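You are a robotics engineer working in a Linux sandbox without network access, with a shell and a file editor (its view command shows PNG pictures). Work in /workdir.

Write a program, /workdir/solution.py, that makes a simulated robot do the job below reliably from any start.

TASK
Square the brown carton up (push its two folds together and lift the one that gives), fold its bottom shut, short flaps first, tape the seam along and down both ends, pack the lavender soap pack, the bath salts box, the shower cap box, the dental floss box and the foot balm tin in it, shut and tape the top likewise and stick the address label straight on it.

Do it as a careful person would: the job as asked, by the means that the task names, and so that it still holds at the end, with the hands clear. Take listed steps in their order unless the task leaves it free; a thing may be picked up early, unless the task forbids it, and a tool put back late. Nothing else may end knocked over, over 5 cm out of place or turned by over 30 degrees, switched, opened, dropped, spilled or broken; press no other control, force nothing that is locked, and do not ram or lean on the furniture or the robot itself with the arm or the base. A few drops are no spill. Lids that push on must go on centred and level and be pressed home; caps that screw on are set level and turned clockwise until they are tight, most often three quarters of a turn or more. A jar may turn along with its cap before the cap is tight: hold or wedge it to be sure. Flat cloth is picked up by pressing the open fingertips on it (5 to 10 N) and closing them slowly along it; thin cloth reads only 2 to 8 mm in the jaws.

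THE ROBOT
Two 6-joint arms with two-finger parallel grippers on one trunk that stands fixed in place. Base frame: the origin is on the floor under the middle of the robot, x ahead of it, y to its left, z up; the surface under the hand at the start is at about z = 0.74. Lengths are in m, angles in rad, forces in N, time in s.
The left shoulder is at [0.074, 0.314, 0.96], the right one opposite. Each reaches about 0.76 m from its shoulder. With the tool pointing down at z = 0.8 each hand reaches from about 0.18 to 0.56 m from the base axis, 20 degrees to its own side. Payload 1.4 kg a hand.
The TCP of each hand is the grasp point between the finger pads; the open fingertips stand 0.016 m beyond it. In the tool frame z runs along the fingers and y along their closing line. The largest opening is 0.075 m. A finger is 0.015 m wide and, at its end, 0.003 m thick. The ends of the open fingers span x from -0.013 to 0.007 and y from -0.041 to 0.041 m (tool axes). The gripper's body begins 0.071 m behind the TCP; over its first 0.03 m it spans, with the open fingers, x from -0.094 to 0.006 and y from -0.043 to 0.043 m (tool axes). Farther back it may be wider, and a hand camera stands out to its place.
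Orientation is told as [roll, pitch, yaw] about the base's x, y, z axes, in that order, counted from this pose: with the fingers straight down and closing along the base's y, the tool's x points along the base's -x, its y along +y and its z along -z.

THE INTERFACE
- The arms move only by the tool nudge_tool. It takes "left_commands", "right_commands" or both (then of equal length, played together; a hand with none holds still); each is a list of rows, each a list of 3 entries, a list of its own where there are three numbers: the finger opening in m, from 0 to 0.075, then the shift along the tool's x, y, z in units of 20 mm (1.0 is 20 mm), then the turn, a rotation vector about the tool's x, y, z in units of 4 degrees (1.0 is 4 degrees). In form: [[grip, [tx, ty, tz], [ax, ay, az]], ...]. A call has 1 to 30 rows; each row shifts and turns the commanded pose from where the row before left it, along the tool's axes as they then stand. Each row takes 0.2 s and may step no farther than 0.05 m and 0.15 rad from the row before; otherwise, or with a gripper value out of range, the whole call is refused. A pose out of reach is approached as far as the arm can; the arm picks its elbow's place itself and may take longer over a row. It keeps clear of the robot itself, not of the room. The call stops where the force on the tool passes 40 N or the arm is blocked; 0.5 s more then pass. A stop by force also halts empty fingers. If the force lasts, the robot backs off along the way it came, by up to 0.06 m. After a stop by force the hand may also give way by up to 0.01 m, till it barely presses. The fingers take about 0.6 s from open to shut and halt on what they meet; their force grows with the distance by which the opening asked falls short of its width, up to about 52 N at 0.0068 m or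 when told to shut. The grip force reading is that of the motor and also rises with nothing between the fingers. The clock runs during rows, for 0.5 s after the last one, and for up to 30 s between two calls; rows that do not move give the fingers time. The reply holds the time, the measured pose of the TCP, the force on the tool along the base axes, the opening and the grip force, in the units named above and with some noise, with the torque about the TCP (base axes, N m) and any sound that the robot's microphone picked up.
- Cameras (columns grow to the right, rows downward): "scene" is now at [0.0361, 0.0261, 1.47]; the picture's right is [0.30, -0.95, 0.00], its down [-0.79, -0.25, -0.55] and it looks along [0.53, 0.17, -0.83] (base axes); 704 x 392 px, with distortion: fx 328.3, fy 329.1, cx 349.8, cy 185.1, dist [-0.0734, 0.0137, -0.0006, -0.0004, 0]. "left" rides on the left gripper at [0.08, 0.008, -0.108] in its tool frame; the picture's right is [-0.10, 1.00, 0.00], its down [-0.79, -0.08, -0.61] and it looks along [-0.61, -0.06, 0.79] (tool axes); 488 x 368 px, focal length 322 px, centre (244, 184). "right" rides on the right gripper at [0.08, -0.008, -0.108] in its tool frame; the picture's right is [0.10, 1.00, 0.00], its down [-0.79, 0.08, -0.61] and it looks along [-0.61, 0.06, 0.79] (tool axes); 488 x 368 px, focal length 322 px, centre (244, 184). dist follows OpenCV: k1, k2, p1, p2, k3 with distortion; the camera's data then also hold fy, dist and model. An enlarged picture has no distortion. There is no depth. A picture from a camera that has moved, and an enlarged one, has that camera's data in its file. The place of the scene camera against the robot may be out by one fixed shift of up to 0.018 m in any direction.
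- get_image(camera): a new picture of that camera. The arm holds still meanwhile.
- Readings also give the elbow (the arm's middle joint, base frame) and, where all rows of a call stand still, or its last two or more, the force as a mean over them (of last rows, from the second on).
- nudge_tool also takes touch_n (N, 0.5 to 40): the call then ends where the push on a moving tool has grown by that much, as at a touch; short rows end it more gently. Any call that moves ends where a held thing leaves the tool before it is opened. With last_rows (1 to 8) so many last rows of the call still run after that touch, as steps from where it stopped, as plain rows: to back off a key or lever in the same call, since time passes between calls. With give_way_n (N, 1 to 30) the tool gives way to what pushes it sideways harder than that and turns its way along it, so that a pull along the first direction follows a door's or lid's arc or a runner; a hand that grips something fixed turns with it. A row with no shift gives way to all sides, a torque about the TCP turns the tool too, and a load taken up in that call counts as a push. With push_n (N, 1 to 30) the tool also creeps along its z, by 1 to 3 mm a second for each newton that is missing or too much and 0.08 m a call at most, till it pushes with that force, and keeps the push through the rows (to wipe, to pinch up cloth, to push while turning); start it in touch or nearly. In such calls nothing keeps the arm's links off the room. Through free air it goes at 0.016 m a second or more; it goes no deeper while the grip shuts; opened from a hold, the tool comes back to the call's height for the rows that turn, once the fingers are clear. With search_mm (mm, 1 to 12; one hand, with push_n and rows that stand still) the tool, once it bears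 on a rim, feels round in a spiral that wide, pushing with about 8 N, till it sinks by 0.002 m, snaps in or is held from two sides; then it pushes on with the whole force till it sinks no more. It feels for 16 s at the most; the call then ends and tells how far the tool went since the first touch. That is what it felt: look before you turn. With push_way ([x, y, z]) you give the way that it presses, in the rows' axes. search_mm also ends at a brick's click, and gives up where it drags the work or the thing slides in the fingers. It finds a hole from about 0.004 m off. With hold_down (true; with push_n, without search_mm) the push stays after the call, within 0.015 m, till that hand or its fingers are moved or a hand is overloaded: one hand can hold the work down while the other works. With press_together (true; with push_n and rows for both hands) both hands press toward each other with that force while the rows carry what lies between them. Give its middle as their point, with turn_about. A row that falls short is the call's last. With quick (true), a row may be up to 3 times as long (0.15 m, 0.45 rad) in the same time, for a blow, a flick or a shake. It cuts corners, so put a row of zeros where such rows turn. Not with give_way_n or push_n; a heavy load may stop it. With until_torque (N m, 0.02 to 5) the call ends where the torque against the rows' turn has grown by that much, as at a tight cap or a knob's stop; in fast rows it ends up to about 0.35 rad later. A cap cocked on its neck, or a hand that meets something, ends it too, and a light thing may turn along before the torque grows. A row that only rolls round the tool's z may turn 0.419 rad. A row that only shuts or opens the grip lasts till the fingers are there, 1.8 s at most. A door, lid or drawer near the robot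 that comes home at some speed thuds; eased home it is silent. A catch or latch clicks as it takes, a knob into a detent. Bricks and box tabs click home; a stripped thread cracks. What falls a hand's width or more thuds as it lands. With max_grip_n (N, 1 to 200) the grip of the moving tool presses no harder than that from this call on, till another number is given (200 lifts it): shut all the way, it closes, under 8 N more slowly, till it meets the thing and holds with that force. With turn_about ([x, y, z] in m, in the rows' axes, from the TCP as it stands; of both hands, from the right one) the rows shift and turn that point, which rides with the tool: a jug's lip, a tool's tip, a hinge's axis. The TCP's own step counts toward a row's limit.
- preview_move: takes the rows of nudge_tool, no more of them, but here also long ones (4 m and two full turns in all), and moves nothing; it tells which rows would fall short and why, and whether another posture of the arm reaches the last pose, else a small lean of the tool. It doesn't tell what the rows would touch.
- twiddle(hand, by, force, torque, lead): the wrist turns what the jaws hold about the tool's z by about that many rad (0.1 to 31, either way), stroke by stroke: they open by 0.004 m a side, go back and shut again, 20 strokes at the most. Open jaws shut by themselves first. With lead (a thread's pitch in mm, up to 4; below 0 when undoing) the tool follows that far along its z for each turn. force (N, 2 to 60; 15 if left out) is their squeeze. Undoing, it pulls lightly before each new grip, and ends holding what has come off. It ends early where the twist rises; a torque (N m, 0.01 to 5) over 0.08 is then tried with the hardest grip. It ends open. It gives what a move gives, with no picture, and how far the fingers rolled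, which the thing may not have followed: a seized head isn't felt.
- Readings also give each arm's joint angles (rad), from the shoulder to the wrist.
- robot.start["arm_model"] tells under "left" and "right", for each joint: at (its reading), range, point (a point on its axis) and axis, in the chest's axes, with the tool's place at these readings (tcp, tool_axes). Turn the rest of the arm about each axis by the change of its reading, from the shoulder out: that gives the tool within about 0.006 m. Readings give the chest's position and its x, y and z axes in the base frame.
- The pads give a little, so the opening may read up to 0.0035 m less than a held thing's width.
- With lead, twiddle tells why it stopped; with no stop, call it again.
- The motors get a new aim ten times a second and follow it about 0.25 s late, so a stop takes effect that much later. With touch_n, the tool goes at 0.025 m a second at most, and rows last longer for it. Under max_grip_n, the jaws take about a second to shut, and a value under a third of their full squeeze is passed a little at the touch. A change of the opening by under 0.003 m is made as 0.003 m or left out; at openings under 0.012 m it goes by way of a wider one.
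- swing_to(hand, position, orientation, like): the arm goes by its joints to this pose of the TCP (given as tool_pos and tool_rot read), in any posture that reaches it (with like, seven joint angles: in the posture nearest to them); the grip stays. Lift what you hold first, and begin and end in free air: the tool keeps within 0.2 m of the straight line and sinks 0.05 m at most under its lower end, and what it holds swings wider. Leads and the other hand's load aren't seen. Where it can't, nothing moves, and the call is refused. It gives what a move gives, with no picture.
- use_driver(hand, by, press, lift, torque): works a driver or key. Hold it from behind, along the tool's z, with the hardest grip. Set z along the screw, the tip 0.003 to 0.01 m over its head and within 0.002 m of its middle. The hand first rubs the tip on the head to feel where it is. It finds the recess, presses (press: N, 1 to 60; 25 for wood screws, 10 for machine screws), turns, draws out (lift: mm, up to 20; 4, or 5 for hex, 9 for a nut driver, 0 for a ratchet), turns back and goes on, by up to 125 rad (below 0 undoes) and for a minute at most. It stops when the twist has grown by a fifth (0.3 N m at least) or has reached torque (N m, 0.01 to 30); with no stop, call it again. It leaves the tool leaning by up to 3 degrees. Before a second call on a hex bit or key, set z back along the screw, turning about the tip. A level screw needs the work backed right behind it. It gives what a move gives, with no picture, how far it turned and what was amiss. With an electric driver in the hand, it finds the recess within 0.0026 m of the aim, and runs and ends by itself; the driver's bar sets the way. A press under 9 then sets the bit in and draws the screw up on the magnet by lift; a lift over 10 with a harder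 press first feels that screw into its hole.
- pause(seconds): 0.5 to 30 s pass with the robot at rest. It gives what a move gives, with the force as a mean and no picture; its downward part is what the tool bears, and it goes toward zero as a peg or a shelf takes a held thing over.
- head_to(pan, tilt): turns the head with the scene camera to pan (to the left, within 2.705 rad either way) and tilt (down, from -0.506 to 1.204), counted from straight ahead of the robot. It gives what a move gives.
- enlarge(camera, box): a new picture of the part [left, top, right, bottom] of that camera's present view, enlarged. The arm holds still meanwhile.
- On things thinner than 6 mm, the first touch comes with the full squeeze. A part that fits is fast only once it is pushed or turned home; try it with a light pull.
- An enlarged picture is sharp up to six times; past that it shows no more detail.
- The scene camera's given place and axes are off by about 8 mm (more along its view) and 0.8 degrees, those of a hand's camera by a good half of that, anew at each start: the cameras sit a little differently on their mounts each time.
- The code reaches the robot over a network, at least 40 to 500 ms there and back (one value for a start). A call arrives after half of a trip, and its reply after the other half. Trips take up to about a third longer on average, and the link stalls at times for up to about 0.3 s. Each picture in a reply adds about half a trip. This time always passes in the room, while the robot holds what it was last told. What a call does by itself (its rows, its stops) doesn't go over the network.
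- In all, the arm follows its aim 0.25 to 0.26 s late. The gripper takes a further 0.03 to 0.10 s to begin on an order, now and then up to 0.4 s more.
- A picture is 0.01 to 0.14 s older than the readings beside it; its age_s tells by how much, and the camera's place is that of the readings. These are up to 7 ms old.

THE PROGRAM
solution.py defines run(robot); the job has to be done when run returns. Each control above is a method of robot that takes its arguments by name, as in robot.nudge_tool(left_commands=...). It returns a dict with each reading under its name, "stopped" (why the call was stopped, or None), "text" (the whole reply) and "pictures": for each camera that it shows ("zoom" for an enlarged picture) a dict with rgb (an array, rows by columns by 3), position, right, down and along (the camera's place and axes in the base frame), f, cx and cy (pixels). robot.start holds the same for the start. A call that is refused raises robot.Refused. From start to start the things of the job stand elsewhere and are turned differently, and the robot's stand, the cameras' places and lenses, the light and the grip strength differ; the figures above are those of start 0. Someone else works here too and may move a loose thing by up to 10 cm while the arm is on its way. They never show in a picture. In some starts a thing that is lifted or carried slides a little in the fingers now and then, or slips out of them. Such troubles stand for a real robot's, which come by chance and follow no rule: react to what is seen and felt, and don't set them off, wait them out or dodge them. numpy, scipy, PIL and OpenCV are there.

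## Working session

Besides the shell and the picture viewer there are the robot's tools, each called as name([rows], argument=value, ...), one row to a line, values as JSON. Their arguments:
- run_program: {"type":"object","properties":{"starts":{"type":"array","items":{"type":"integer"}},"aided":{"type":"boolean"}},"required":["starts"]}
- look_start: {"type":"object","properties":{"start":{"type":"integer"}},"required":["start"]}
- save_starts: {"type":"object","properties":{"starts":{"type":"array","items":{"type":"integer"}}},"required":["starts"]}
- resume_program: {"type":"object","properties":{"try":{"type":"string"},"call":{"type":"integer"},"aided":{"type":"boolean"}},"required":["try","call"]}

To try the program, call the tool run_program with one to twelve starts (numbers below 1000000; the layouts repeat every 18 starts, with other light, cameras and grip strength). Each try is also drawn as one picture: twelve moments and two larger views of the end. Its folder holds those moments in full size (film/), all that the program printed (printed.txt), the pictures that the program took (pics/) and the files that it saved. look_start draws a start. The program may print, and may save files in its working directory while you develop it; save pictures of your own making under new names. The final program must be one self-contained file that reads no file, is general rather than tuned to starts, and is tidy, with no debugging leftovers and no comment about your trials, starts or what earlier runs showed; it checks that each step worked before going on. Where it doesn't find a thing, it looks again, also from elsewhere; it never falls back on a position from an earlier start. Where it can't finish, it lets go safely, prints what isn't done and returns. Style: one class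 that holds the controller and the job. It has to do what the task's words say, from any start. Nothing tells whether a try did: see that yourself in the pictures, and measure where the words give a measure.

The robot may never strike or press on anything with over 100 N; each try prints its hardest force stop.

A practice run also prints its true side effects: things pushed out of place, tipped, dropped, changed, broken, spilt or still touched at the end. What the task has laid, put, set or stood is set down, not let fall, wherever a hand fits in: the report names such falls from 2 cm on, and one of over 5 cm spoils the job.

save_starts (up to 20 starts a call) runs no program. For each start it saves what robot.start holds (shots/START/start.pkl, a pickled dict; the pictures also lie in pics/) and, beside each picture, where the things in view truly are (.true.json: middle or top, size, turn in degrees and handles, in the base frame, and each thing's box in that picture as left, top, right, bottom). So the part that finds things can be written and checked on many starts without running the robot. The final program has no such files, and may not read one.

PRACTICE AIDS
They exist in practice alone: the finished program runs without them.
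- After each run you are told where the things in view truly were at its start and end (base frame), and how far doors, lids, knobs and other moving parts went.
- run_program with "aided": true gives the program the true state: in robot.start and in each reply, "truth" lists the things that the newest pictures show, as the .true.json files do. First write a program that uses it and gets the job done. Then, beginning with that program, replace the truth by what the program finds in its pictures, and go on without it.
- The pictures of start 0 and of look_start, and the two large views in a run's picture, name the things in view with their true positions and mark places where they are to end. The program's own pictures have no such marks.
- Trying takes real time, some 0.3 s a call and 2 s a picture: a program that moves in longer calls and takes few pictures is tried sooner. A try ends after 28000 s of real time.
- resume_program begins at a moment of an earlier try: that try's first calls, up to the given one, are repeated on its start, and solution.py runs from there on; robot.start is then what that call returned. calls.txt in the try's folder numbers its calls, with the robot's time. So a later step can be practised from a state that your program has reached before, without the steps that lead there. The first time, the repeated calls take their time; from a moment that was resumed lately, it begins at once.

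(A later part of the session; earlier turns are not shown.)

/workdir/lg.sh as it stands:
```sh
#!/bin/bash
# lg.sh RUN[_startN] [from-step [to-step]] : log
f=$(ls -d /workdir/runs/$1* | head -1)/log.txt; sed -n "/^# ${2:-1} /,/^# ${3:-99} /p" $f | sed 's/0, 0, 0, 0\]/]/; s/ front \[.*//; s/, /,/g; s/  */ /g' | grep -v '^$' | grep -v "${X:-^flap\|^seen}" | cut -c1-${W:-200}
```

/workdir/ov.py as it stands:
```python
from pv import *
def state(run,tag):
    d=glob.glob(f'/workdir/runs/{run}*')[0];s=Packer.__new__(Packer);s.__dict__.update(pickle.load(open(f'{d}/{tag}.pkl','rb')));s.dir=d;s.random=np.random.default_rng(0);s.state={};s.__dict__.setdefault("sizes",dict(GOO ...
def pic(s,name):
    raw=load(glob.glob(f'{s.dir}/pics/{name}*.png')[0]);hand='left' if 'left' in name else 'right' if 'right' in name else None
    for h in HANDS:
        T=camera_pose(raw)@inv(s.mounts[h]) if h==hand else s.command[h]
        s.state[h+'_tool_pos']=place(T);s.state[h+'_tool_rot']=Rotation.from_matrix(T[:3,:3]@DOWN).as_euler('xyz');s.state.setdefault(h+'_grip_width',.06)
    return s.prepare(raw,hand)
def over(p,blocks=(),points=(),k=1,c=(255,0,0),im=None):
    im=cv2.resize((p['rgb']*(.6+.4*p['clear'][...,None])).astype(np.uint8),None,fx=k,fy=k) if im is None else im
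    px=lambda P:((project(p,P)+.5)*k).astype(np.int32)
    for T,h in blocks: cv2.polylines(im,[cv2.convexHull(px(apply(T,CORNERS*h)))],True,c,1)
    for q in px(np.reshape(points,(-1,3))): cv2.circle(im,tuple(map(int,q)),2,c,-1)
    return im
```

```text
? step 2 the flap is not between the fingers square_up:1487 check_flap:1685
? step 2 the flap is not between the fingers square_up:1487 check_flap:1685
? step 2 the flap is not between the fingers square_up:1487 check_flap:1685

start 10: the program ran to its end; ended at 497 s after 268 calls; force stops 0; side effects: none; picture: runs/099_start10/film.png
truly, at the start (base frame, m): brown carton middle [0.374, -0.124, 0.742], turned -95.0 degrees; lavender soap pack middle [0.397, 0.047, 0.754], turned 100.0 degrees; brown carton inside top [0.33, -0.12, 0.818], turned -95.0 degrees; bath salts box middle [0.299, 0.207, 0.759], turned -24.0 degrees; shower cap box middle [0.487, 0.109, 0.751], turned -96.0 degrees; dental floss box middle [0.452, 0.25, 0.75], turned 20.0 degrees; foot balm tin middle [0.406, 0.15, 0.752], turned 100.0 degrees; address label middle [0.603, -0.29, 0.815], turned -91.0 degrees; brown carton left bottom flap middle [0.293, -0.081, 0.748], turned to 0.0 degrees (shut 90.0, open 0.0); brown carton front bottom flap middle [0.286, -0.115, 0.742], turned to 0.0 degrees (shut 90.0, open 0.0); brown carton left wall middle [0.377, -0.089, 0.748], turned to 2.0 degrees (shut 90.0, open 0.0); brown carton back bottom flap middle [0.271, -0.265, 0.751], turned to 0.0 degrees (shut 90.0, open 0.0); brown carton back wall middle [0.36, -0.273, 0.751], turned to 178.0 degrees (shut 90.0, open 0.0); brown carton left top flap middle [0.462, -0.097, 0.748], turned to 0.0 degrees (shut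 90.0, open 0.0); brown carton front top flap middle [0.462, -0.132, 0.742], turned to 0.0 degrees (shut 90.0, open 0.0); brown carton back top flap middle [0.448, -0.282, 0.751], turned to 0.0 degrees (shut 90.0, open 0.0)
truly, at the end (base frame, m): lavender soap pack middle [0.397, 0.047, 0.754], turned 100.0 degrees; brown carton inside top [0.33, -0.12, 0.818], turned -95.0 degrees; bath salts box middle [0.299, 0.207, 0.759], turned -24.0 degrees; shower cap box middle [0.487, 0.109, 0.751], turned -96.0 degrees; dental floss box middle [0.452, 0.25, 0.75], turned 20.0 degrees; foot balm tin middle [0.406, 0.15, 0.752], turned 100.0 degrees; address label middle [0.603, -0.29, 0.815], turned -91.0 degrees; brown carton back bottom flap middle [0.271, -0.265, 0.751], turned to 0.0 degrees (shut 90.0, open 0.0); brown carton front bottom flap middle [0.286, -0.115, 0.742], turned to 0.0 degrees (shut 90.0, open 0.0); brown carton back wall middle [0.36, -0.273, 0.751], turned to 178.0 degrees (shut 90.0, open 0.0); brown carton left bottom flap middle [0.293, -0.081, 0.748], turned to 0.0 degrees (shut 90.0, open 0.0); brown carton left wall middle [0.377, -0.089, 0.748], turned to 2.0 degrees (shut 90.0, open 0.0); wall lamp plug middle [0.548, 0.462, 1.122], turned -90.0 degrees; brown carton back top flap middle [0.448, -0.282, 0.751], turned to 0.0 degrees (shut 90.0, open 0.0); brown carton front top flap middle [0.462, -0.132, 0.742], turned to 0.0 degrees (shut 90.0, open 0.0); brown carton left top flap middle [0.462, -0.097, 0.748], turned to 0.0 degrees (shut 90.0, open 0.0)
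truly, parts that move: brown carton left bottom flap turns from 90 (shut) to 0 (open) degrees: 0 at the start, 0 to 0 on the way, 0 at the end; brown carton front bottom flap turns from 90 (shut) to 0 (open) degrees: 0 at the start, 0 to 0 on the way, 0 at the end; brown carton left wall turns from 90 (shut) to 0 (open) degrees: 2 at the start, 2 to 2 on the way, 2 at the end; brown carton back bottom flap turns from 90 (shut) to 0 (open) degrees: 0 at the start, 0 to 0 on the way, 0 at the end; brown carton back wall turns from 90 (shut) to 0 (open) degrees: 178 at the start, 178 to 178 on the way, 178 at the end; brown carton left top flap turns from 90 (shut) to 0 (open) degrees: 0 at the start, 0 to 0 on the way, 0 at the end; brown carton front top flap turns from 90 (shut) to 0 (open) degrees: 0 at the start, 0 to 0 on the way, 0 at the end; brown carton back top flap turns from 90 (shut) to 0 (open) degrees: 0 at the start, 0 to 0 on the way, 0 at the end
?desync right [970, -826, 148, -74, 1081, -1077]
?desync right [815, -798, 108, -50, 1026, -1024]
?desync right [807, -780, 108, -51, 1023, -1020]
? step 0 the right arm does not follow its command look_round:1061 calibrate:1223 travel:898
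?desync right [-162, 71, -77, 20, -75, 123]
?desync right [-162, 71, -76, 20, -75, 124]
?desync right [-162, 71, -76, 20, -75, 124]
? step 0 the right arm does not follow its command look_round:1061 calibrate:1223 travel:898
? step 0 the cameras do not agree on where the carton is look_round:1064
?desync right [-545, 105, -73, -215, -348, -109]
?desync right [-510, 90, -71, -208, -331, -109]
?desync right [-479, 87, -71, -205, -316, -102]
? step 0 the right arm does not follow its command look_round:1061 calibrate:1223 travel:898

start 11: the program ran to its end; ended at 1030 s after 512 calls; force stops 0; side effects: none; picture: runs/099_start11/film.png
truly, at the start (base frame, m): brown carton middle [0.37, -0.054, 0.742], turned -74.0 degrees; lavender soap pack middle [0.371, 0.216, 0.754], turned 108.0 degrees; brown carton inside top [0.328, -0.066, 0.818], turned -74.0 degrees; bath salts box middle [0.341, 0.342, 0.759], turned -155.0 degrees; shower cap box middle [0.45, 0.168, 0.751], turned 82.0 degrees; dental floss box middle [0.227, 0.081, 0.75], turned -163.0 degrees; foot balm tin middle [0.236, 0.22, 0.752], turned 171.0 degrees; address label middle [0.625, -0.309, 0.815], turned -89.0 degrees; brown carton front bottom flap middle [0.285, -0.079, 0.742], turned to 0.0 degrees (shut 90.0, open 0.0); brown carton left bottom flap middle [0.279, -0.044, 0.748], turned to 0.0 degrees (shut 90.0, open 0.0); brown carton back bottom flap middle [0.327, -0.223, 0.751], turned to 0.0 degrees (shut 90.0, open 0.0); brown carton left wall middle [0.361, -0.02, 0.748], turned to 2.0 degrees (shut 90.0, open 0.0); brown carton back wall middle [0.412, -0.198, 0.751], turned to 178.0 degrees (shut 90.0, open 0.0); brown carton front top flap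 middle [0.456, -0.029, 0.742], turned to 0.0 degrees (shut 90.0, open 0.0); brown carton left top flap middle [0.442, 0.003, 0.748], turned to 0.0 degrees (shut 90.0, open 0.0); brown carton back top flap middle [0.497, -0.174, 0.751], turned to 0.0 degrees (shut 90.0, open 0.0)
truly, at the end (base frame, m): brown carton middle [0.32, -0.063, 0.792], turned 37.0 degrees; lavender soap pack middle [0.387, -0.064, 0.761], turned -148.0 degrees; brown carton inside top [0.367, -0.125, 0.748], turned 37.0 degrees; bath salts box middle [0.302, -0.128, 0.766], turned 39.0 degrees; shower cap box middle [0.337, -0.191, 0.758], turned 39.0 degrees; dental floss box middle [0.227, 0.081, 0.75], turned -163.0 degrees; foot balm tin middle [0.236, 0.22, 0.752], turned 171.0 degrees; address label middle [0.625, -0.309, 0.815], turned -89.0 degrees; brown carton front top flap middle [0.32, -0.063, 0.881], turned to -0.6 degrees (shut 90.0, open 0.0); brown carton front bottom flap middle [0.343, -0.094, 0.742], turned to 90.2 degrees (shut 90.0, open 0.0); brown carton right bottom flap middle [0.429, -0.08, 0.746], turned to 89.9 degrees (shut 90.0, open 0.0); brown carton left bottom flap middle [0.309, -0.166, 0.746], turned to 89.9 degrees (shut 90.0, open 0.0); brown carton right wall middle [0.459, -0.055, 0.792], turned to 87.5 degrees (shut 90.0, open 0.0); brown carton left top flap middle [0.279, -0.191, 0.877], turned to -1.5 degrees (shut 90.0, open 0.0); brown carton right top flap middle [0.456, -0.058, 0.877], turned to 5.7 degrees (shut 90.0, open 0.0); brown carton left wall middle [0.28, -0.19, 0.792], turned to 87.5 degrees (shut 90.0, open 0.0)
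truly, parts that move: brown carton front bottom flap turns from 90 (shut) to 0 (open) degrees: 0 at the start, -8 to 90.4 on the way, 90.2 at the end; brown carton left bottom flap turns from 90 (shut) to 0 (open) degrees: 0 at the start, -0.3 to 153.6 on the way, 89.9 at the end; brown carton back bottom flap turns from 90 (shut) to 0 (open) degrees: 0 at the start, -86.3 to 90.4 on the way, 90.1 at the end; brown carton left wall turns from 90 (shut) to 0 (open) degrees: 2 at the start, 2 to 135 on the way, 87.5 at the end; brown carton back wall turns from 90 (shut) to 0 (open) degrees: 178 at the start, 45 to 178 on the way, 92.5 at the end; brown carton front top flap turns from 90 (shut) to 0 (open) degrees: 0 at the start, -2.5 to 1.5 on the way, -0.6 at the end; brown carton left top flap turns from 90 (shut) to 0 (open) degrees: 0 at the start, -1.6 to 0.8 on the way, -1.5 at the end; brown carton back top flap turns from 90 (shut) to 0 (open) degrees: 0 at the start, -1.4 to 2.5 on the way, -1 at the end
? step 2 the flap is not between the fingers square_up:1487 check_flap:1685
? step 8 the lavender soap pack is not between the fingers pack:2197 take:1921 check_grip:1935
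? step 11 the dental floss box is not between the fingers pack:2195 shift:2168 take:1921 check_grip:1935
?desync left [143, 48, -273, 127, -23, -24]
? step 11 the dental floss box is not between the fingers pack:2195 shift:2168 take:1921 check_grip:1935
?desync left [438, 116, 20, 132, 28, 127]
? step 11 the dental floss box is not between the fingers pack:2195 shift:2168 take:1921 check_grip:1935
?desync left [150, 40, -211, 127, 2, -35]
? step 11 the dental floss box is not between the fingers pack:2195 shift:2168 take:1921 check_grip:1935

start 12: the program ran to its end; ended at 1108 s after 542 calls; force stops 0; side effects: pc carton left top is still touched; picture: runs/099_start12/film.png
truly, at the start (base frame, m): brown carton middle [0.492, 0.017, 0.742], turned -113.0 degrees; lavender soap pack middle [0.315, 0.339, 0.754], turned -87.0 degrees; brown carton inside top [0.451, 0.034, 0.818], turned -113.0 degrees; bath salts box middle [0.483, 0.214, 0.759], turned -175.0 degrees; shower cap box middle [0.44, 0.417, 0.751], turned 140.0 degrees; dental floss box middle [0.393, 0.258, 0.75], turned -84.0 degrees; foot balm tin middle [0.32, 0.158, 0.752], turned 117.0 degrees; address label middle [0.671, -0.206, 0.815], turned -61.0 degrees; brown carton back bottom flap middle [0.351, -0.086, 0.751], turned to 0.0 degrees (shut 90.0, open 0.0); brown carton back wall middle [0.432, -0.121, 0.751], turned to 178.0 degrees (shut 90.0, open 0.0); brown carton left bottom flap middle [0.428, 0.083, 0.748], turned to 0.0 degrees (shut 90.0, open 0.0); brown carton front bottom flap middle [0.41, 0.052, 0.742], turned to 0.0 degrees (shut 90.0, open 0.0); brown carton back top flap middle [0.514, -0.156, 0.751], turned to 0.0 degrees (shut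 90.0, open 0.0); brown carton left wall middle [0.506, 0.049, 0.748], turned to 2.0 degrees (shut 90.0, open 0.0); brown carton front top flap middle [0.573, -0.018, 0.742], turned to 0.0 degrees (shut 90.0, open 0.0); brown carton left top flap middle [0.584, 0.015, 0.748], turned to 0.0 degrees (shut 90.0, open 0.0)
truly, at the end (base frame, m): brown carton middle [0.505, 0.055, 0.792], turned -28.0 degrees; lavender soap pack middle [0.529, 0.0, 0.761], turned -28.0 degrees; brown carton inside top [0.469, -0.012, 0.748], turned -28.0 degrees; bath salts box middle [0.432, 0.05, 0.766], turned -23.0 degrees; dental floss box middle [0.513, -0.091, 0.757], turned -33.0 degrees; foot balm tin middle [0.41, -0.009, 0.782], turned 157.0 degrees; address label middle [0.671, -0.206, 0.815], turned -61.0 degrees; brown carton left top flap middle [0.373, 0.039, 0.877], turned to -0.2 degrees (shut 90.0, open 0.0); brown carton front top flap middle [0.505, 0.055, 0.881], turned to 1.2 degrees (shut 90.0, open 0.0); brown carton left wall middle [0.373, 0.039, 0.792], turned to 87.4 degrees (shut 90.0, open 0.0); brown carton back top flap middle [0.439, -0.083, 0.881], turned to 0.1 degrees (shut 90.0, open 0.0); brown carton left bottom flap middle [0.408, 0.022, 0.745], turned to 89.7 degrees (shut 90.0, open 0.0); brown carton right top flap middle [0.547, -0.056, 0.867], turned to 42.6 degrees (shut 90.0, open 0.0); brown carton back wall middle [0.438, -0.083, 0.792], turned to 92.6 degrees (shut 90.0, open 0.0); brown carton front bottom flap middle [0.487, 0.022, 0.742], turned to 90.0 degrees (shut 90.0, open 0.0); brown carton back bottom flap middle [0.457, -0.05, 0.742], turned to 90.0 degrees (shut 90.0, open 0.0)
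truly, parts that move: brown carton back bottom flap turns from 90 (shut) to 0 (open) degrees: 0 at the start, -84.3 to 90.4 on the way, 90 at the end; brown carton back wall turns from 90 (shut) to 0 (open) degrees: 178 at the start, 45 to 178 on the way, 92.6 at the end; brown carton left bottom flap turns from 90 (shut) to 0 (open) degrees: 0 at the start, -0.2 to 157 on the way, 89.7 at the end; brown carton front bottom flap turns from 90 (shut) to 0 (open) degrees: 0 at the start, -8.5 to 90.4 on the way, 90 at the end; brown carton back top flap turns from 90 (shut) to 0 (open) degrees: 0 at the start, -0.9 to 2 on the way, 0.1 at the end; brown carton left wall turns from 90 (shut) to 0 (open) degrees: 2 at the start, 2 to 135 on the way, 87.4 at the end; brown carton front top flap turns from 90 (shut) to 0 (open) degrees: 0 at the start, -3.3 to 2 on the way, 1.2 at the end; brown carton left top flap turns from 90 (shut) to 0 (open) degrees: 0 at the start, -0.3 to 16.3 on the way, -0.2 at the end
?look again 0.020195217881040794
? step 14 the flap is not between the fingers crease:1596 take_flap:1677 check_flap:1685
? step 14 the arm was stopped: stopped in row 14 (right hand): the held thing left the tool; the commanded pose is now the measured one crease:1604 follow:731 play:721
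? step 14 the arm was stopped: stopped in row 13 (right hand): the held thing left the tool; the commanded pose is now the measured one crease:1604 follow:731 play:721
? step 14 the arm was stopped: stopped in row 13 (right hand): the held thing left the tool; the commanded pose is now the measured one crease:1604 follow:731 play:721

start 13: the program ran to its end; ended at 1354 s after 691 calls; force stops 0; side effects: none; picture: runs/099_start13/film.png
truly, at the start (base frame, m): brown carton middle [0.428, -0.11, 0.742], turned -103.0 degrees; lavender soap pack middle [0.347, 0.072, 0.754], turned 123.0 degrees; brown carton inside top [0.384, -0.099, 0.818], turned -103.0 degrees; bath salts box middle [0.486, 0.066, 0.759], turned -7.0 degrees; shower cap box middle [0.446, 0.258, 0.751], turned -111.0 degrees; dental floss box middle [0.29, 0.272, 0.75], turned -25.0 degrees; foot balm tin middle [0.385, 0.172, 0.752], turned -78.0 degrees; address label middle [0.665, -0.236, 0.815], turned -117.0 degrees; brown carton front bottom flap middle [0.341, -0.089, 0.742], turned to 0.0 degrees (shut 90.0, open 0.0); brown carton left bottom flap middle [0.353, -0.056, 0.748], turned to 0.0 degrees (shut 90.0, open 0.0); brown carton back bottom flap middle [0.307, -0.235, 0.751], turned to 0.0 degrees (shut 90.0, open 0.0); brown carton left wall middle [0.436, -0.075, 0.748], turned to 2.0 degrees (shut 90.0, open 0.0); brown carton back wall middle [0.394, -0.256, 0.751], turned to 178.0 degrees (shut 90.0, open 0.0); brown carton left top flap middle [0.518, -0.095, 0.748], turned to 0.0 degrees (shut 90.0, open 0.0); brown carton front top flap middle [0.514, -0.13, 0.742], turned to 0.0 degrees (shut 90.0, open 0.0); brown carton back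 top flap middle [0.48, -0.276, 0.751], turned to 0.0 degrees (shut 90.0, open 0.0)
truly, at the end (base frame, m): brown carton middle [0.372, -0.262, 0.792], turned 130.0 degrees; address label middle [0.455, -0.196, 0.845], turned -139.0 degrees; brown carton front top flap middle [0.401, -0.238, 0.843], turned to 90.2 degrees (shut 90.0, open 0.0); wall lamp plug middle [0.548, 0.462, 1.122], turned -90.0 degrees; brown carton left top flap middle [0.479, -0.27, 0.839], turned to 90.0 degrees (shut 90.0, open 0.0); brown carton right top flap middle [0.384, -0.157, 0.839], turned to 90.0 degrees (shut 90.0, open 0.0); brown carton back top flap middle [0.462, -0.189, 0.843], turned to 90.3 degrees (shut 90.0, open 0.0); blue tape gun middle [0.452, -0.531, 0.769], turned -8.0 degrees; brown carton front bottom flap middle [0.402, -0.238, 0.742], turned to 90.0 degrees (shut 90.0, open 0.0); brown carton left wall middle [0.503, -0.299, 0.792], turned to 90.3 degrees (shut 90.0, open 0.0); brown carton right wall middle [0.36, -0.128, 0.792], turned to 90.3 degrees (shut 90.0, open 0.0); brown carton back wall middle [0.491, -0.165, 0.792], turned to 89.7 degrees (shut 90.0, open 0.0)
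truly, parts that move: brown carton front bottom flap turns from 90 (shut) to 0 (open) degrees: 0 at the start, -13.9 to 90.4 on the way, 90 at the end; brown carton left bottom flap turns from 90 (shut) to 0 (open) degrees: 0 at the start, -0.2 to 152.1 on the way, 89.7 at the end; brown carton back bottom flap turns from 90 (shut) to 0 (open) degrees: 0 at the start, -89.6 to 90.4 on the way, 90 at the end; brown carton left wall turns from 90 (shut) to 0 (open) degrees: 2 at the start, 2 to 135 on the way, 90.3 at the end; brown carton back wall turns from 90 (shut) to 0 (open) degrees: 178 at the start, 45 to 178 on the way, 89.7 at the end; brown carton left top flap turns from 90 (shut) to 0 (open) degrees: 0 at the start, -0.2 to 134.4 on the way, 90 at the end; brown carton front top flap turns from 90 (shut) to 0 (open) degrees: 0 at the start, -3 to 90.3 on the way, 90.2 at the end; brown carton back top flap turns from 90 (shut) to 0 (open) degrees: 0 at the start, -21.2 to 90.3 on the way, 90.3 at the end
? step 10 the flap is not between the fingers pack:2178 arrange:1657 drag:1742 take_flap:1677
? step 15 the right hand cannot reach that far crease:1596 take_flap:1673 travel:871
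? step 19 the arm was stopped: stopped in row 6 (right hand): the held thing left the tool; the commanded pose is now the measured one <lambda>:2354 move_gun:1964 take:1926 move:738
The carton is packed, taped and labelled.

start 14: the program ran to its end; ended at 1603 s after 834 calls; force stops 0; side effects: none; picture: runs/099_start14/film.png
truly, at the start (base frame, m): brown carton middle [0.429, -0.108, 0.742], turned -83.0 degrees; lavender soap pack middle [0.305, 0.27, 0.754], turned 131.0 degrees; brown carton inside top [0.385, -0.114, 0.818], turned -83.0 degrees; bath salts box middle [0.377, 0.169, 0.759], turned 103.0 degrees; shower cap box middle [0.46, 0.124, 0.751], turned 115.0 degrees; dental floss box middle [0.401, 0.303, 0.75], turned -9.0 degrees; foot balm tin middle [0.355, 0.064, 0.752], turned 88.0 degrees; address label middle [0.651, -0.292, 0.815], turned -56.0 degrees; brown carton front bottom flap middle [0.341, -0.12, 0.742], turned to 0.0 degrees (shut 90.0, open 0.0); brown carton left bottom flap middle [0.34, -0.085, 0.748], turned to 0.0 degrees (shut 90.0, open 0.0); brown carton back bottom flap middle [0.36, -0.269, 0.751], turned to 0.0 degrees (shut 90.0, open 0.0); brown carton left wall middle [0.424, -0.074, 0.748], turned to 2.0 degrees (shut 90.0, open 0.0); brown carton back wall middle [0.448, -0.257, 0.751], turned to 178.0 degrees (shut 90.0, open 0.0); brown carton left top flap middle [0.509, -0.063, 0.748], turned to 0.0 degrees (shut 90.0, open 0.0); brown carton front top flap middle [0.517, -0.097, 0.742], turned to 0.0 degrees (shut 90.0, open 0.0); brown carton back top flap middle [0.536, -0.246, 0.751], turned to 0.0 degrees (shut 90.0, open 0.0)
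truly, at the end (base frame, m): brown carton middle [0.497, -0.16, 0.792], turned -52.0 degrees; address label middle [0.41, -0.224, 0.845], turned -142.0 degrees; wall lamp plug middle [0.548, 0.462, 1.122], turned -90.0 degrees; brown carton back top flap middle [0.405, -0.23, 0.843], turned to 90.2 degrees (shut 90.0, open 0.0); brown carton back wall middle [0.375, -0.253, 0.792], turned to 89.8 degrees (shut 90.0, open 0.0); brown carton right top flap middle [0.481, -0.264, 0.839], turned to 90.0 degrees (shut 90.0, open 0.0); brown carton left top flap middle [0.391, -0.148, 0.839], turned to 90.0 degrees (shut 90.0, open 0.0); brown carton right wall middle [0.505, -0.295, 0.792], turned to 90.2 degrees (shut 90.0, open 0.0); brown carton front top flap middle [0.467, -0.183, 0.843], turned to 90.3 degrees (shut 90.0, open 0.0); blue tape gun middle [0.498, -0.509, 0.769], turned 24.0 degrees; brown carton left wall middle [0.368, -0.118, 0.792], turned to 90.2 degrees (shut 90.0, open 0.0)
truly, parts that move: brown carton front bottom flap turns from 90 (shut) to 0 (open) degrees: 0 at the start, -12.3 to 90.4 on the way, 90 at the end; brown carton left bottom flap turns from 90 (shut) to 0 (open) degrees: 0 at the start, -6 to 156.5 on the way, 89.7 at the end; brown carton back bottom flap turns from 90 (shut) to 0 (open) degrees: 0 at the start, -84.9 to 90.4 on the way, 90 at the end; brown carton left wall turns from 90 (shut) to 0 (open) degrees: 2 at the start, 2 to 135 on the way, 90.2 at the end; brown carton back wall turns from 90 (shut) to 0 (open) degrees: 178 at the start, 45 to 178 on the way, 89.8 at the end; brown carton left top flap turns from 90 (shut) to 0 (open) degrees: 0 at the start, -1.6 to 134.4 on the way, 90 at the end; brown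 carton front top flap turns from 90 (shut) to 0 (open) degrees: 0 at the start, -3.2 to 90.3 on the way, 90.3 at the end; brown carton back top flap turns from 90 (shut) to 0 (open) degrees: 0 at the start, -1.9 to 90.3 on the way, 90.2 at the end
? step 16 the tape does not cover the seam tape:2082
? step 16 the tape does not cover the seam tape:2082
The carton is packed, taped and labelled.

start 15: the program ran to its end; ended at 237 s after 142 calls; force stops 0; side effects: none; picture: runs/099_start15/film.png
truly, at the start (base frame, m): lavender soap pack middle [0.405, 0.323, 0.754], turned 75.0 degrees; brown carton inside top [0.468, 0.061, 0.818], turned -107.0 degrees; bath salts box middle [0.492, 0.264, 0.759], turned -71.0 degrees; shower cap box middle [0.582, 0.262, 0.751], turned -70.0 degrees; dental floss box middle [0.609, 0.453, 0.75], turned 93.0 degrees; foot balm tin middle [0.516, 0.367, 0.752], turned -170.0 degrees; address label middle [0.768, -0.033, 0.815], turned -59.0 degrees; brown carton back bottom flap middle [0.383, -0.07, 0.751], turned to 0.0 degrees (shut 90.0, open 0.0); brown carton front bottom flap middle [0.426, 0.074, 0.742], turned to 0.0 degrees (shut 90.0, open 0.0); brown carton left bottom flap middle [0.439, 0.107, 0.748], turned to 0.0 degrees (shut 90.0, open 0.0); brown carton back wall middle [0.468, -0.095, 0.751], turned to 178.0 degrees (shut 90.0, open 0.0); brown carton left wall middle [0.521, 0.082, 0.748], turned to 2.0 degrees (shut 90.0, open 0.0); brown carton back top flap middle [0.553, -0.12, 0.751], turned to 0.0 degrees (shut 90.0, open 0.0); brown carton front top flap middle [0.596, 0.024, 0.742], turned to 0.0 degrees (shut 90.0, open 0.0); brown carton left top flap middle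 [0.602, 0.058, 0.748], turned to 0.0 degrees (shut 90.0, open 0.0)
truly, at the end (base frame, m): lavender soap pack middle [0.405, 0.323, 0.754], turned 75.0 degrees; brown carton inside top [0.473, 0.06, 0.819], turned -106.0 degrees; bath salts box middle [0.492, 0.264, 0.759], turned -71.0 degrees; shower cap box middle [0.582, 0.262, 0.751], turned -70.0 degrees; dental floss box middle [0.609, 0.453, 0.75], turned 93.0 degrees; foot balm tin middle [0.516, 0.367, 0.752], turned -170.0 degrees; address label middle [0.768, -0.033, 0.815], turned -59.0 degrees; brown carton right bottom flap middle [0.383, -0.107, 0.745], turned to 0.2 degrees (shut 90.0, open 0.0); brown carton back bottom flap middle [0.389, -0.072, 0.751], turned to -0.7 degrees (shut 90.0, open 0.0); brown carton back wall middle [0.474, -0.097, 0.751], turned to 178.0 degrees (shut 90.0, open 0.0); brown carton back top flap middle [0.56, -0.122, 0.751], turned to 0.0 degrees (shut 90.0, open 0.0); brown carton front bottom flap middle [0.431, 0.072, 0.742], turned to 0.4 degrees (shut 90.0, open 0.0); brown carton left bottom flap middle [0.445, 0.105, 0.748], turned to -0.0 degrees (shut 90.0, open 0.0); brown carton left wall middle [0.526, 0.081, 0.748], turned to 2.0 degrees (shut 90.0, open 0.0); brown carton front top flap middle [0.602, 0.022, 0.742], turned to -0.0 degrees (shut 90.0, open 0.0); blue tape gun middle [0.452, -0.406, 0.769], turned -110.0 degrees
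truly, parts that move: brown carton back bottom flap turns from 90 (shut) to 0 (open) degrees: 0 at the start, -1 to 0.4 on the way, -0.7 at the end; brown carton front bottom flap turns from 90 (shut) to 0 (open) degrees: 0 at the start, 0 to 0.5 on the way, 0.4 at the end; brown carton left bottom flap turns from 90 (shut) to 0 (open) degrees: 0 at the start, 0 to 0 on the way, -0 at the end; brown carton back wall turns from 90 (shut) to 0 (open) degrees: 178 at the start, 178 to 178 on the way, 178 at the end; brown carton left wall turns from 90 (shut) to 0 (open) degrees: 2 at the start, 2 to 2 on the way, 2 at the end; brown carton back top flap turns from 90 (shut) to 0 (open) degrees: 0 at the start, 0 to 0 on the way, 0 at the end; brown carton front top flap turns from 90 (shut) to 0 (open) degrees: 0 at the start, 0 to 0 on the way, -0 at the end; brown carton left top flap turns from 90 (shut) to 0 (open) degrees: 0 at the start, 0 to 0 on the way, 0 at the end
? step 2 the flap is not between the fingers square_up:1487 check_flap:1685
? step 2 the flap is not between the fingers square_up:1487 check_flap:1685
? step 2 the flap is not between the fingers square_up:1487 check_flap:1685
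? step 2 the flap is not between the fingers square_up:1487 check_flap:1685
```

```bash
cd /workdir
grep -n "def raise_flap" -B22 -A62 src/d_square.py | cut -d- -f2- | cut -c1-190; for s in 9 15; do W=170 X='^seen\|^\[ ' ./lg.sh 099_start$s 2 3 | sed -n 2,13p; done
```

```text
        press = [(-reach[0], reach[0]), (-reach[1], reach[1]), (-180, 180), (0, 35), (-180, 180)]
        near = vec(*goal[:2], wrap(goal[2] - start[2], period), 0, 0)[:, None] + np.outer((0.08, 0.1, 25, 0.08, 0.08), (-1, 1))
        choice, rate = self.search(rating, list(near) + press * 2, 0.005)
        print('!slide', np.round(choice, 2), r1([rate]))
        self.demand(rate + 0.01, 'slide the carton')
        feet, poses = ways((1, 9, 9), *choice)
        for hand in HANDS:
            self.travel(hand, raised(poses[hand][0], 0.04), 0)
        self.play({hand: self.steps(hand, raised(poses[hand][0], vec(0.025, 0.012, 0.004, 0))) for hand in HANDS})
        pushes = {hand: SLIDING * (0.3 * unit(np.diff(place(way), axis=0, prepend=place(way[:1]) + Z)) - Z)
                  for hand, way in poses.items()}
        self.play({hand: self.steps(hand, joined(way, way[-1], way[-1]), push=np.r_[pushes[hand], [-SLIDING * Z] * 2])
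                   for hand, way in poses.items()})
        self.play({hand: self.steps(hand, raised(poses[hand][-1], vec(0, 0.015, 0.04))) for hand in HANDS})
        self.carton = feet[-1] @ foot @ self.carton

    def find_flat(self):
        self.park(*HANDS)
        self.things['carton'] = self.carton
        self.find('carton')
        self.survey([self.scene_picture(place(self.carton), 0.24)])

59:    def raise_flap(self):
        """Pinches the back flap between a fingertip at its hinge and one at its edge, and bends it up."""
        frame = self.under_hinge()

        def contact(side, opening):
            return vec(0.003, -np.sign(side) * opening / 2, TIP)

        def pinch(along, side, skew, roll, opening=0.071):
            rolled = frame @ moved(0, 0, 0.008) @ spun(-X, roll) @ moved(along, -0.0052, 0.0036 - 0.04 * along)
            tool = spun(X, 7) @ leaning(90 + 90 * np.sign(side), skew)
            return rolled @ tool @ pose(Z * TIP - contact(side, opening))

        def rating(along, side, skew, roll):
            room = self.rate('right', pinch(along, side, skew, roll * vec(0, 0.5, 1)), push=-20 * Z, opening=OPEN)
            return np.minimum(room, 0.006) * 1e4 + roll[:, 0] - 0.1 * np.abs(skew[:, 0] - 15)

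        (along, side, skew, roll), rate = self.search(rating, [(-0.01, 0.055), (-1, 1), (0, 30), (25, 60)])
        print('!pinch', r1([along]), r1([side, skew, roll, rate], 1))
        start, press = pinch(along, side, skew, 0, OPEN), np.r_[-20 * Z, contact(side, 0.071)]
        self.travel('right', raised(start, 0.025), OPEN)
        self.confirm()
        self.follow('right', raised(start, vec(0.018, 0.011, 0.006, 0.003, 0.001, 0)))
        self.move('right', start, push=np.r_[-20 * Z, contact(side, OPEN)])
        self.move('right', pinch(along, side, skew, 0), opening=0.064, push=press, max_grip_n=12)
        self.play({'right': [step for angle in np.r_[np.linspace(3, roll, int(roll / 3)), [roll] * 10] for step in
                             self.steps('right', [pinch(along, side, skew, angle)],
                                        push=np.r_[press, -frame[:3, 0] * angle / 150])]})
        self.rep('roll',0)
        self.move('right', self.aimed('right'), opening=OPEN, max_grip_n=200)
        self.move('right', raised(pinch(along, side, skew, 0.6 * roll, OPEN), 0.035))
        self.flaps[UPPER, BACK] = -rest_after(roll - 3)
        self.confirm()

    def scoop(self, along, side, skew, lean):
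        """The tool at the raised back flap for a given opening, and the depth to which it takes the flap."""
        rest = -self.flaps[UPPER, BACK] * DEG
        edge = vec(-FLAP * np.cos(rest) - 0.002, 0.0087 + FLAP * np.sin(rest))
        lowest = 0.0105 + 0.008 * np.abs(np.sin(skew * DEG))
        depth = np.minimum((edge[1] - lowest) / np.cos(lean * DEG), 0.03)
        frame = self.under_hinge() @ moved(-along, *edge) @ spun(X, lean)

        def tool(opening, short=0.0, above=0.0):
            return frame @ moved(0, opening / 2 - short, above - depth) @ leaning(90 + 90 * np.sign(side), skew)

        return tool, depth

    def holds(self, values, grips):
        """The carton's frame and the hands' poses for values of (x, y, yaw, tilt, lift, shear, front, back flap)."""
        carton, shear = standing(*values[:5]), values[5]
        return carton, {hand: carton @ flap_frame(shear, wall, values[6 + wall // 2]) @ grips[hand]
                        for hand, wall in (('left', FRONT), ('right', BACK))}

    def plan_squaring(self):
        """Chooses the two grips and the way of the carton from lying flat to standing, bent well past square."""
        lying_at = [*place(self.carton)[:2], yaw_of(self.carton), 0, 0, FLAT, 0]

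        def layout(along, side, skew, lean, left_along, left_side, left_skew, x, y, yaw, tilt, peak, turn, more, splay,
                   end_x, end_y, back):
            tool, depth = self.scoop(along, side, skew, lean)
            grips = {'right': flap_grip(along, depth, -side, skew),
                     'left': flap_grip(left_along, 0.026, left_side, left_skew)}
            keys = [lying_at + [lean - 90], lying_at + [-peak], lying_at + [-rest_after(peak)],
                    [x, y, yaw, tilt, 0, FLAT, 0, -rest_after(peak)],
found carton s [374,-95,-95] [-10,-11,-1] 9
!survey [375,-93,746] [-95,2] [0,0,0,0,] [100]
!slide [ 0.4 -0.1 4.22 0. 0. -0.14 -0.04 83.51 0. 15.23 0.12 0.02 144.95 0. -111.19] [9]
found carton s [387,-100,-93] [-11,-12,-1] 9
!survey [387,-98,746] [-94,2] [0,0,0,0,] [100]
!slide [ 0.4 -0.1 2.68 -0. -0. -0.15 -0.02 139.84 0. -137.47 0.12 -0.04 -153.57 0. -79.73] [9]
found carton s [388,-100,-93] [-11,-12,-1] 10
!survey [388,-98,746] [-93,2] [0,0,0,0,] [99]
!pinch [-10] [1,30,58,117]
!survey [388,-98,746] [-93,2] [0,0,0,0,] [100]
roll l[-510,254,169]F[0,0,0]w0.0 r[66,28,80]F[0,14,1]w63.0 C[401,-13,746]y-92t2 
!survey [392,-94,746] [-91,2] [0,0,-28,0,] [91]
found carton s [493,-7,-104] [4,16,3] 10
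!survey [493,-6,746] [-105,2] [0,0,0,0,] [99]
!pinch [55] [1,30,56,114]
!survey [493,-6,746] [-105,2] [0,0,0,0,] [100]
roll l[-346,251,362]F[0,-2,0]w75.0 r[132,27,78]F[-1,15,-2]w62.2 C[512,47,746]y-108t2 
!cmdgap [507,10,133] raise_flap 1360
!survey [498,-6,746] [-105,2] [0,0,-26,0,] [92]
up l[-341,251,370]F[0,-2,0]w75.0 r[128,57,89]F[-1,-1,0]w75.0 C[516,49,742]y-107t0 
!plan [-75,75,462,86,517,70] [1,1] [24,37,25,-123,48,88,-63,-13,18,18] [24]
flap l[-341,251,370]F[0,-2,0]w75.0 r[152,41,78]F[0,0,0]w0.0 C[516,49,742]y-107t0 
? step 2 the flap is not between the fingers square_up:1487 check_flap:1685
found carton s [498,-6,-104] [4,16,3] 10
```

```bash
cd /workdir && for d in runs/09[89]_*; do awk -v d=${d#runs/09} '/^found carton/{e=$7 $8 $9} /!pinch/{p=$0; sub(/.*!pinch/,"",p)} /roll l/{r=$0; sub(/.* r\[/,"r[",r); sub(/C\[.*/,"",r); print d,e,p,r}' $d/log.txt; done | sed 's/, /,/g; s/_start/:/'; grep -n "def under_hinge" -A4 src/d_square.py; grep -h '!cal' runs/099_start{9,15,10,4,7}/log.txt | sed 's/, /,/g' | cut -c1-260
```

```text
8:0 [-8,-5,1]  [55] [1,30,56,115] r[133,28,76]F[1,14,0]w68.2 BBF=-53.8 
8:1 [-3,-4,0]  [53] [-1,16,34,94] r[131,20,87]F[-1,18,-3]w69.0 BBF=-32.6 
8:3 [-2,-5,-1]  [-10] [0,30,48,106] r[67,29,80]F[0,15,-2]w69.0 BBF=-46.6 
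9:11 [4,2,1]  [55] [-1,15,47,107] r[131,24,84]F[0,16,-2]w62.9 
9:11 [3,3,0]  [55] [-1,15,46,106] r[132,29,82]F[0,19,-4]w65.8 BBF=-45.2 
9:12 10  [55] [0,16,60,120] r[130,31,76]F[1,14,1]w67.4 BBF=-58.4 
9:13 [7,-5,0]  [-10] [1,30,57,115] r[65,38,74]F[0,14,0]w65.8 BBF=-55.3 
9:14 [2,6,2]  [55] [-1,15,44,104] r[132,25,83]F[0,18,-3]w67.0 BBF=-43.2 
9:15 [4,16,3]  [55] [1,30,56,114] r[132,27,78]F[-1,15,-2]w62.2 
9:15 [4,16,3]  [55] [0,30,55,114] r[131,27,79]F[-1,15,-2]w62.2 
9:15 [3,17,3]  [55] [0,30,55,113] r[132,28,79]F[0,15,-2]w64.0 
9:15 [4,16,3]  [55] [1,30,54,113] r[131,27,79]F[-1,15,-2]w64.6 
9:2 [-17,2,1]  [-10] [1,30,53,112] r[68,29,79]F[0,14,0]w66.2 BBF=-51.1 
9:4 [-9,-6,0]  [-10] [1,30,51,109] r[66,31,78]F[0,15,-1]w70.4 BBF=-50.1 
9:5 [-15,-15,-1]  [-10] [1,30,49,108] r[67,24,83]F[0,15,0]w63.4 
9:5 [-15,-17,-2]  [-10] [0,25,46,105] r[65,24,79]F[0,15,-1]w70.4 BBF=-44.3 
9:7 [-6,0,0]  [-10] [0,30,55,114] r[69,30,78]F[0,14,-1]w68.6 BBF=-54.1 
9:8 [-3,-9,0]  [-5] [1,15,38,98] r[68,22,87]F[1,17,-2]w68.9 BBF=-38.3 
9:9 [-11,-12,-1]  [-10] [1,30,58,117] r[66,28,80]F[0,14,1]w63.0 
9:9 [-11,-13,-1]  [-10] [0,30,56,114] r[67,27,81]F[0,14,1]w63.0 
9:9 [-10,-13,-1]  [-10] [0,30,53,111] r[67,26,82]F[0,15,0]w62.6 
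9:9 [-11,-13,-1]  [-10] [1,30,50,108] r[67,25,84]F[0,14,1]w63.0 
6:    def under_hinge(self):
7-        """The table under the middle of the flat carton's back flap's hinge: y away from its edge, z up."""
8-        middle = place(self.carton @ flap_frame(FLAT, BACK, 0))
9-        return flat_pose(*middle[:2], yaw_of(self.carton))
10-
!cal [100,88,100,99,95,76,95,98,93,98,99,88,95,100] [375,-93] -95.4 [-11,-2,3,12,-22,-28,38,11,-5,-6,13,-59,1,2,-3,-9,-2,5,-28,-3,30,41,-7,-14,-1,7,-1,-7,7,4]
!cal [99,99,96,88,92,97,81,98,91,98,95,94,98,99] [493,-6] -104.6 [-2,19,8,13,-12,32,-60,9,7,43,-20,-22,-3,3,-6,-1,5,8,44,-1,0,-69,12,-32,2,-5,12,-8,6,-1]
!cal [100,102,101,72,97,75,102,101,100] [368,-196] -95.3 [-3,3,0,0,2,7,2,19,18,37,38,-8,0,1,1,-4,3,3,-7,-8,-1,3,-13,58,4,-2,-6,-7,-3,3]
!cal [100,100,101,99,99,92,101,100,94,100] [364,-197] -95.3 [-7,2,1,0,2,7,-16,25,25,62,25,-24,0,-6,-1,4,1,3,-11,-2,8,-2,-17,50,2,1,-9,-6,1,6]
!cal [100,100,102,100,85,99,71,97,99] [362,-195] -95.1 [-9,2,1,0,2,11,-8,31,22,44,29,-17,-1,1,3,-2,3,5,-5,6,-5,7,-18,53,3,3,-9,-1,1,6]
!cal [99,95,100,93,102,98,95,100] [364,-196] -95.5 [-6,3,1,1,2,4,0,0,0,0,0,0,0,0,0,0,0,0,-9,-6,2,7,-17,52,2,3,-7,3,4,9]
!cal [100,101,101,102,93,94,28,102,99] [365,-196] -95.2 [-5,2,1,0,2,9,2,25,20,40,40,-8,0,1,2,-3,4,4,-5,-4,-7,12,-15,55,3,2,-5,2,0,5]
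!cal [100,96,96,99,97,97,96,98,80,100,99,55,100] [491,-213] -111.1 [-5,3,-1,-4,1,-9,1,12,6,15,-1,22,-1,2,10,-1,0,-2,-19,-2,8,32,-13,23,0,2,-4,-11,-4,0]
!cal [100,96,98,97,101,87,78,101,95,101,101,99,100,100] [417,-34] -92.4 [-13,-3,-4,-6,-4,-4,-10,13,0,24,-12,-22,2,3,-4,-1,1,2,-1,14,-1,16,-17,-42,-2,0,-8,-5,-5,-8]
```

```bash
cd /workdir && cat cal5.py | cut -c1-220; grep -n "^def chain" -A22 src/a_head.py; sed -n 14,26p src/a_head.py
```

```text
import os;os.environ['OMP_NUM_THREADS']='1'
from ov import *
import re,sys
G=Packer.calibrate.__globals__;G['QUIET']=2
src=open('src/c_vision.py').read()
def make(w):
    t=src[src.index('    def fit_outline'):src.index('    def survey')].replace('0.4 * np.sign','%g * np.sign'%w)
    d={};exec('class A:\n'+t,G,d);return d['A'].fit_outline
def errors(x): return {'scene': x[3:9], 'left': x[9:21], 'right': x[21:33]}
def run(r):
    s=state(r,'s1');log=open(s.dir+'/log.txt').read()
    m=re.search(r'found carton s \[(.*?)\] \[(.*?)\]',log);f,e=(np.array(eval(g),float) for g in m.groups());true=np.r_[(f[:2]-e[:2])/1e3,f[2]-e[2]]
    names=sorted(os.path.basename(f)[:-4] for f in glob.glob(s.dir+'/pics/*.png') if not os.path.basename(f).startswith('000'))
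    hs=[i for i,n in enumerate(names) if n[4:] in('left','right')][:12];names=names[hs[0]-1:hs[-1]+2]
    old=s.errors;s.errors={k:v*0 for k,v in old.items()};s.lead={h:np.zeros(6) for h in HANDS};P=[];prev=None
    for n in names:
        p=pic(s,n)
        if p['hand']:
            if prev is not None and prev['hand']==p['hand']: p['joints'][0]-=.003*np.sign(p['joints'][0]-prev['joints'][0])
        P.append(p);prev=p
    panels=carton_panels(FLAT);model=lambda x:placed(lying(*x[:3]),panels)
    start=np.r_[f[:2]/1e3,f[2],np.zeros(30)]
    F=[s.locate('carton',p) for p in P];P=[p for p,T in zip(P,F) if T is not None];F=[model([*T[:2,3],start[2]+wrap(yaw_of(T)-start[2],180)]) for T in F if T is not None]
    arm=[0.015]*3+[0.025]*3+[0.004]*3+[0.008]*3;out={}
    for tag,w,st,sp in [('true',.1,np.r_[true,np.zeros(30)],[.0005,.0005,.3])]+[(w,w,start,[.03,.03,3]) for w in(.4,.15,.06,.03)]:
        x,sh=make(w)(s,P,model,st,sp+[.01]*3+[.012]*3+arm*2,(16,14,8,4,3),lambda p,x:s.camera_of(p,errors(x)),F);out[tag]=x
        builtins.print(r,tag,'share',round(np.mean(sh),2),r1(x[:2]-true[:2]),round(x[2]-true[2],1),r1(x[3:9]),r1(x[9:15]),r1(x[21:27]),flush=True)
    pickle.dump((out,P[0]['given']),open(f'/tmp/cal_{r}.pkl','wb'))
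for r in sys.argv[1:]: run(r)
128:def chain(hand, q):
129-    """Points on the joint axes, the axes, the TCP and the tool axes for joint angles (..., 6)."""
130-    side, q = SIDE[hand], np.asarray(q, float)
131-    q0, q1, q2, q3, q4, q5 = (q[..., i, None] for i in range(6))
132-    out = np.cos(q0) * X - side * np.sin(q0) * Y
133-    across = np.cross(Z, out)
134-
135-    def risen(angle):
136-        return np.sin(angle) * out + np.cos(angle) * Z
137-
138-    base = vec(0.06, 0.3 * side, 0.96) + 0 * out
139-    shoulder = base + 0.02 * out
140-    elbow = shoulder + UPPER_ARM * risen(q1)
141-    knuckle = elbow + FOREARM * risen(q1 + q2 - FOREARM_BEND)
142-    up, ahead = risen(q1 + q2 + q3 - np.pi), risen(q1 + q2 + q3 - np.pi / 2)
143-    wrist = knuckle - WRIST_DROP * up
144-    yaw, roll = side * (q4 - np.pi / 2), side * q5
145-    back = np.cos(yaw) * up - np.sin(yaw) * across
146-    beside = np.cos(yaw) * across + np.sin(yaw) * up
147-    R = np.stack([-np.cos(roll) * ahead - np.sin(roll) * beside,
148-                  np.cos(roll) * beside - np.sin(roll) * ahead, -back], -1)
149-    points = np.stack([base, shoulder, elbow, knuckle, wrist, wrist], -2)
150-    axes = np.stack([-side * Z + 0 * out, across, across, across, side * ahead, side * back], -2)
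HANDS = tuple(SIDE)
OTHER = {'left': 'right', 'right': 'left'}
DOWN = np.diag([-1.0, 1.0, -1.0])

# Arm: link lengths, joint ranges, joint stiffness and the lead that overcomes each joint's friction.
UPPER_ARM, FOREARM, FOREARM_BEND = 0.264, np.hypot(0.245, 0.06), np.arctan2(0.06, 0.245)
WRIST_DROP, WRIST_TO_TCP = 0.074, np.array([0.044, 0.0, 0.1663])
Q_MIN = np.array([-2.583, -1.536, 0.035, -1.536, 0.035, -2.059])
Q_MAX = np.array([3.019, 2.059, 3.054, 1.536, 3.107, 2.059])
STIFFNESS = np.array([80.0, 80.0, 80.0, 10.0, 10.0, 10.0])
FRICTION_LEAD = np.array([0.005, 0.012, 0.009, 0.010, 0.007, 0.006])
TIP, OPEN = 0.016, 0.075
```

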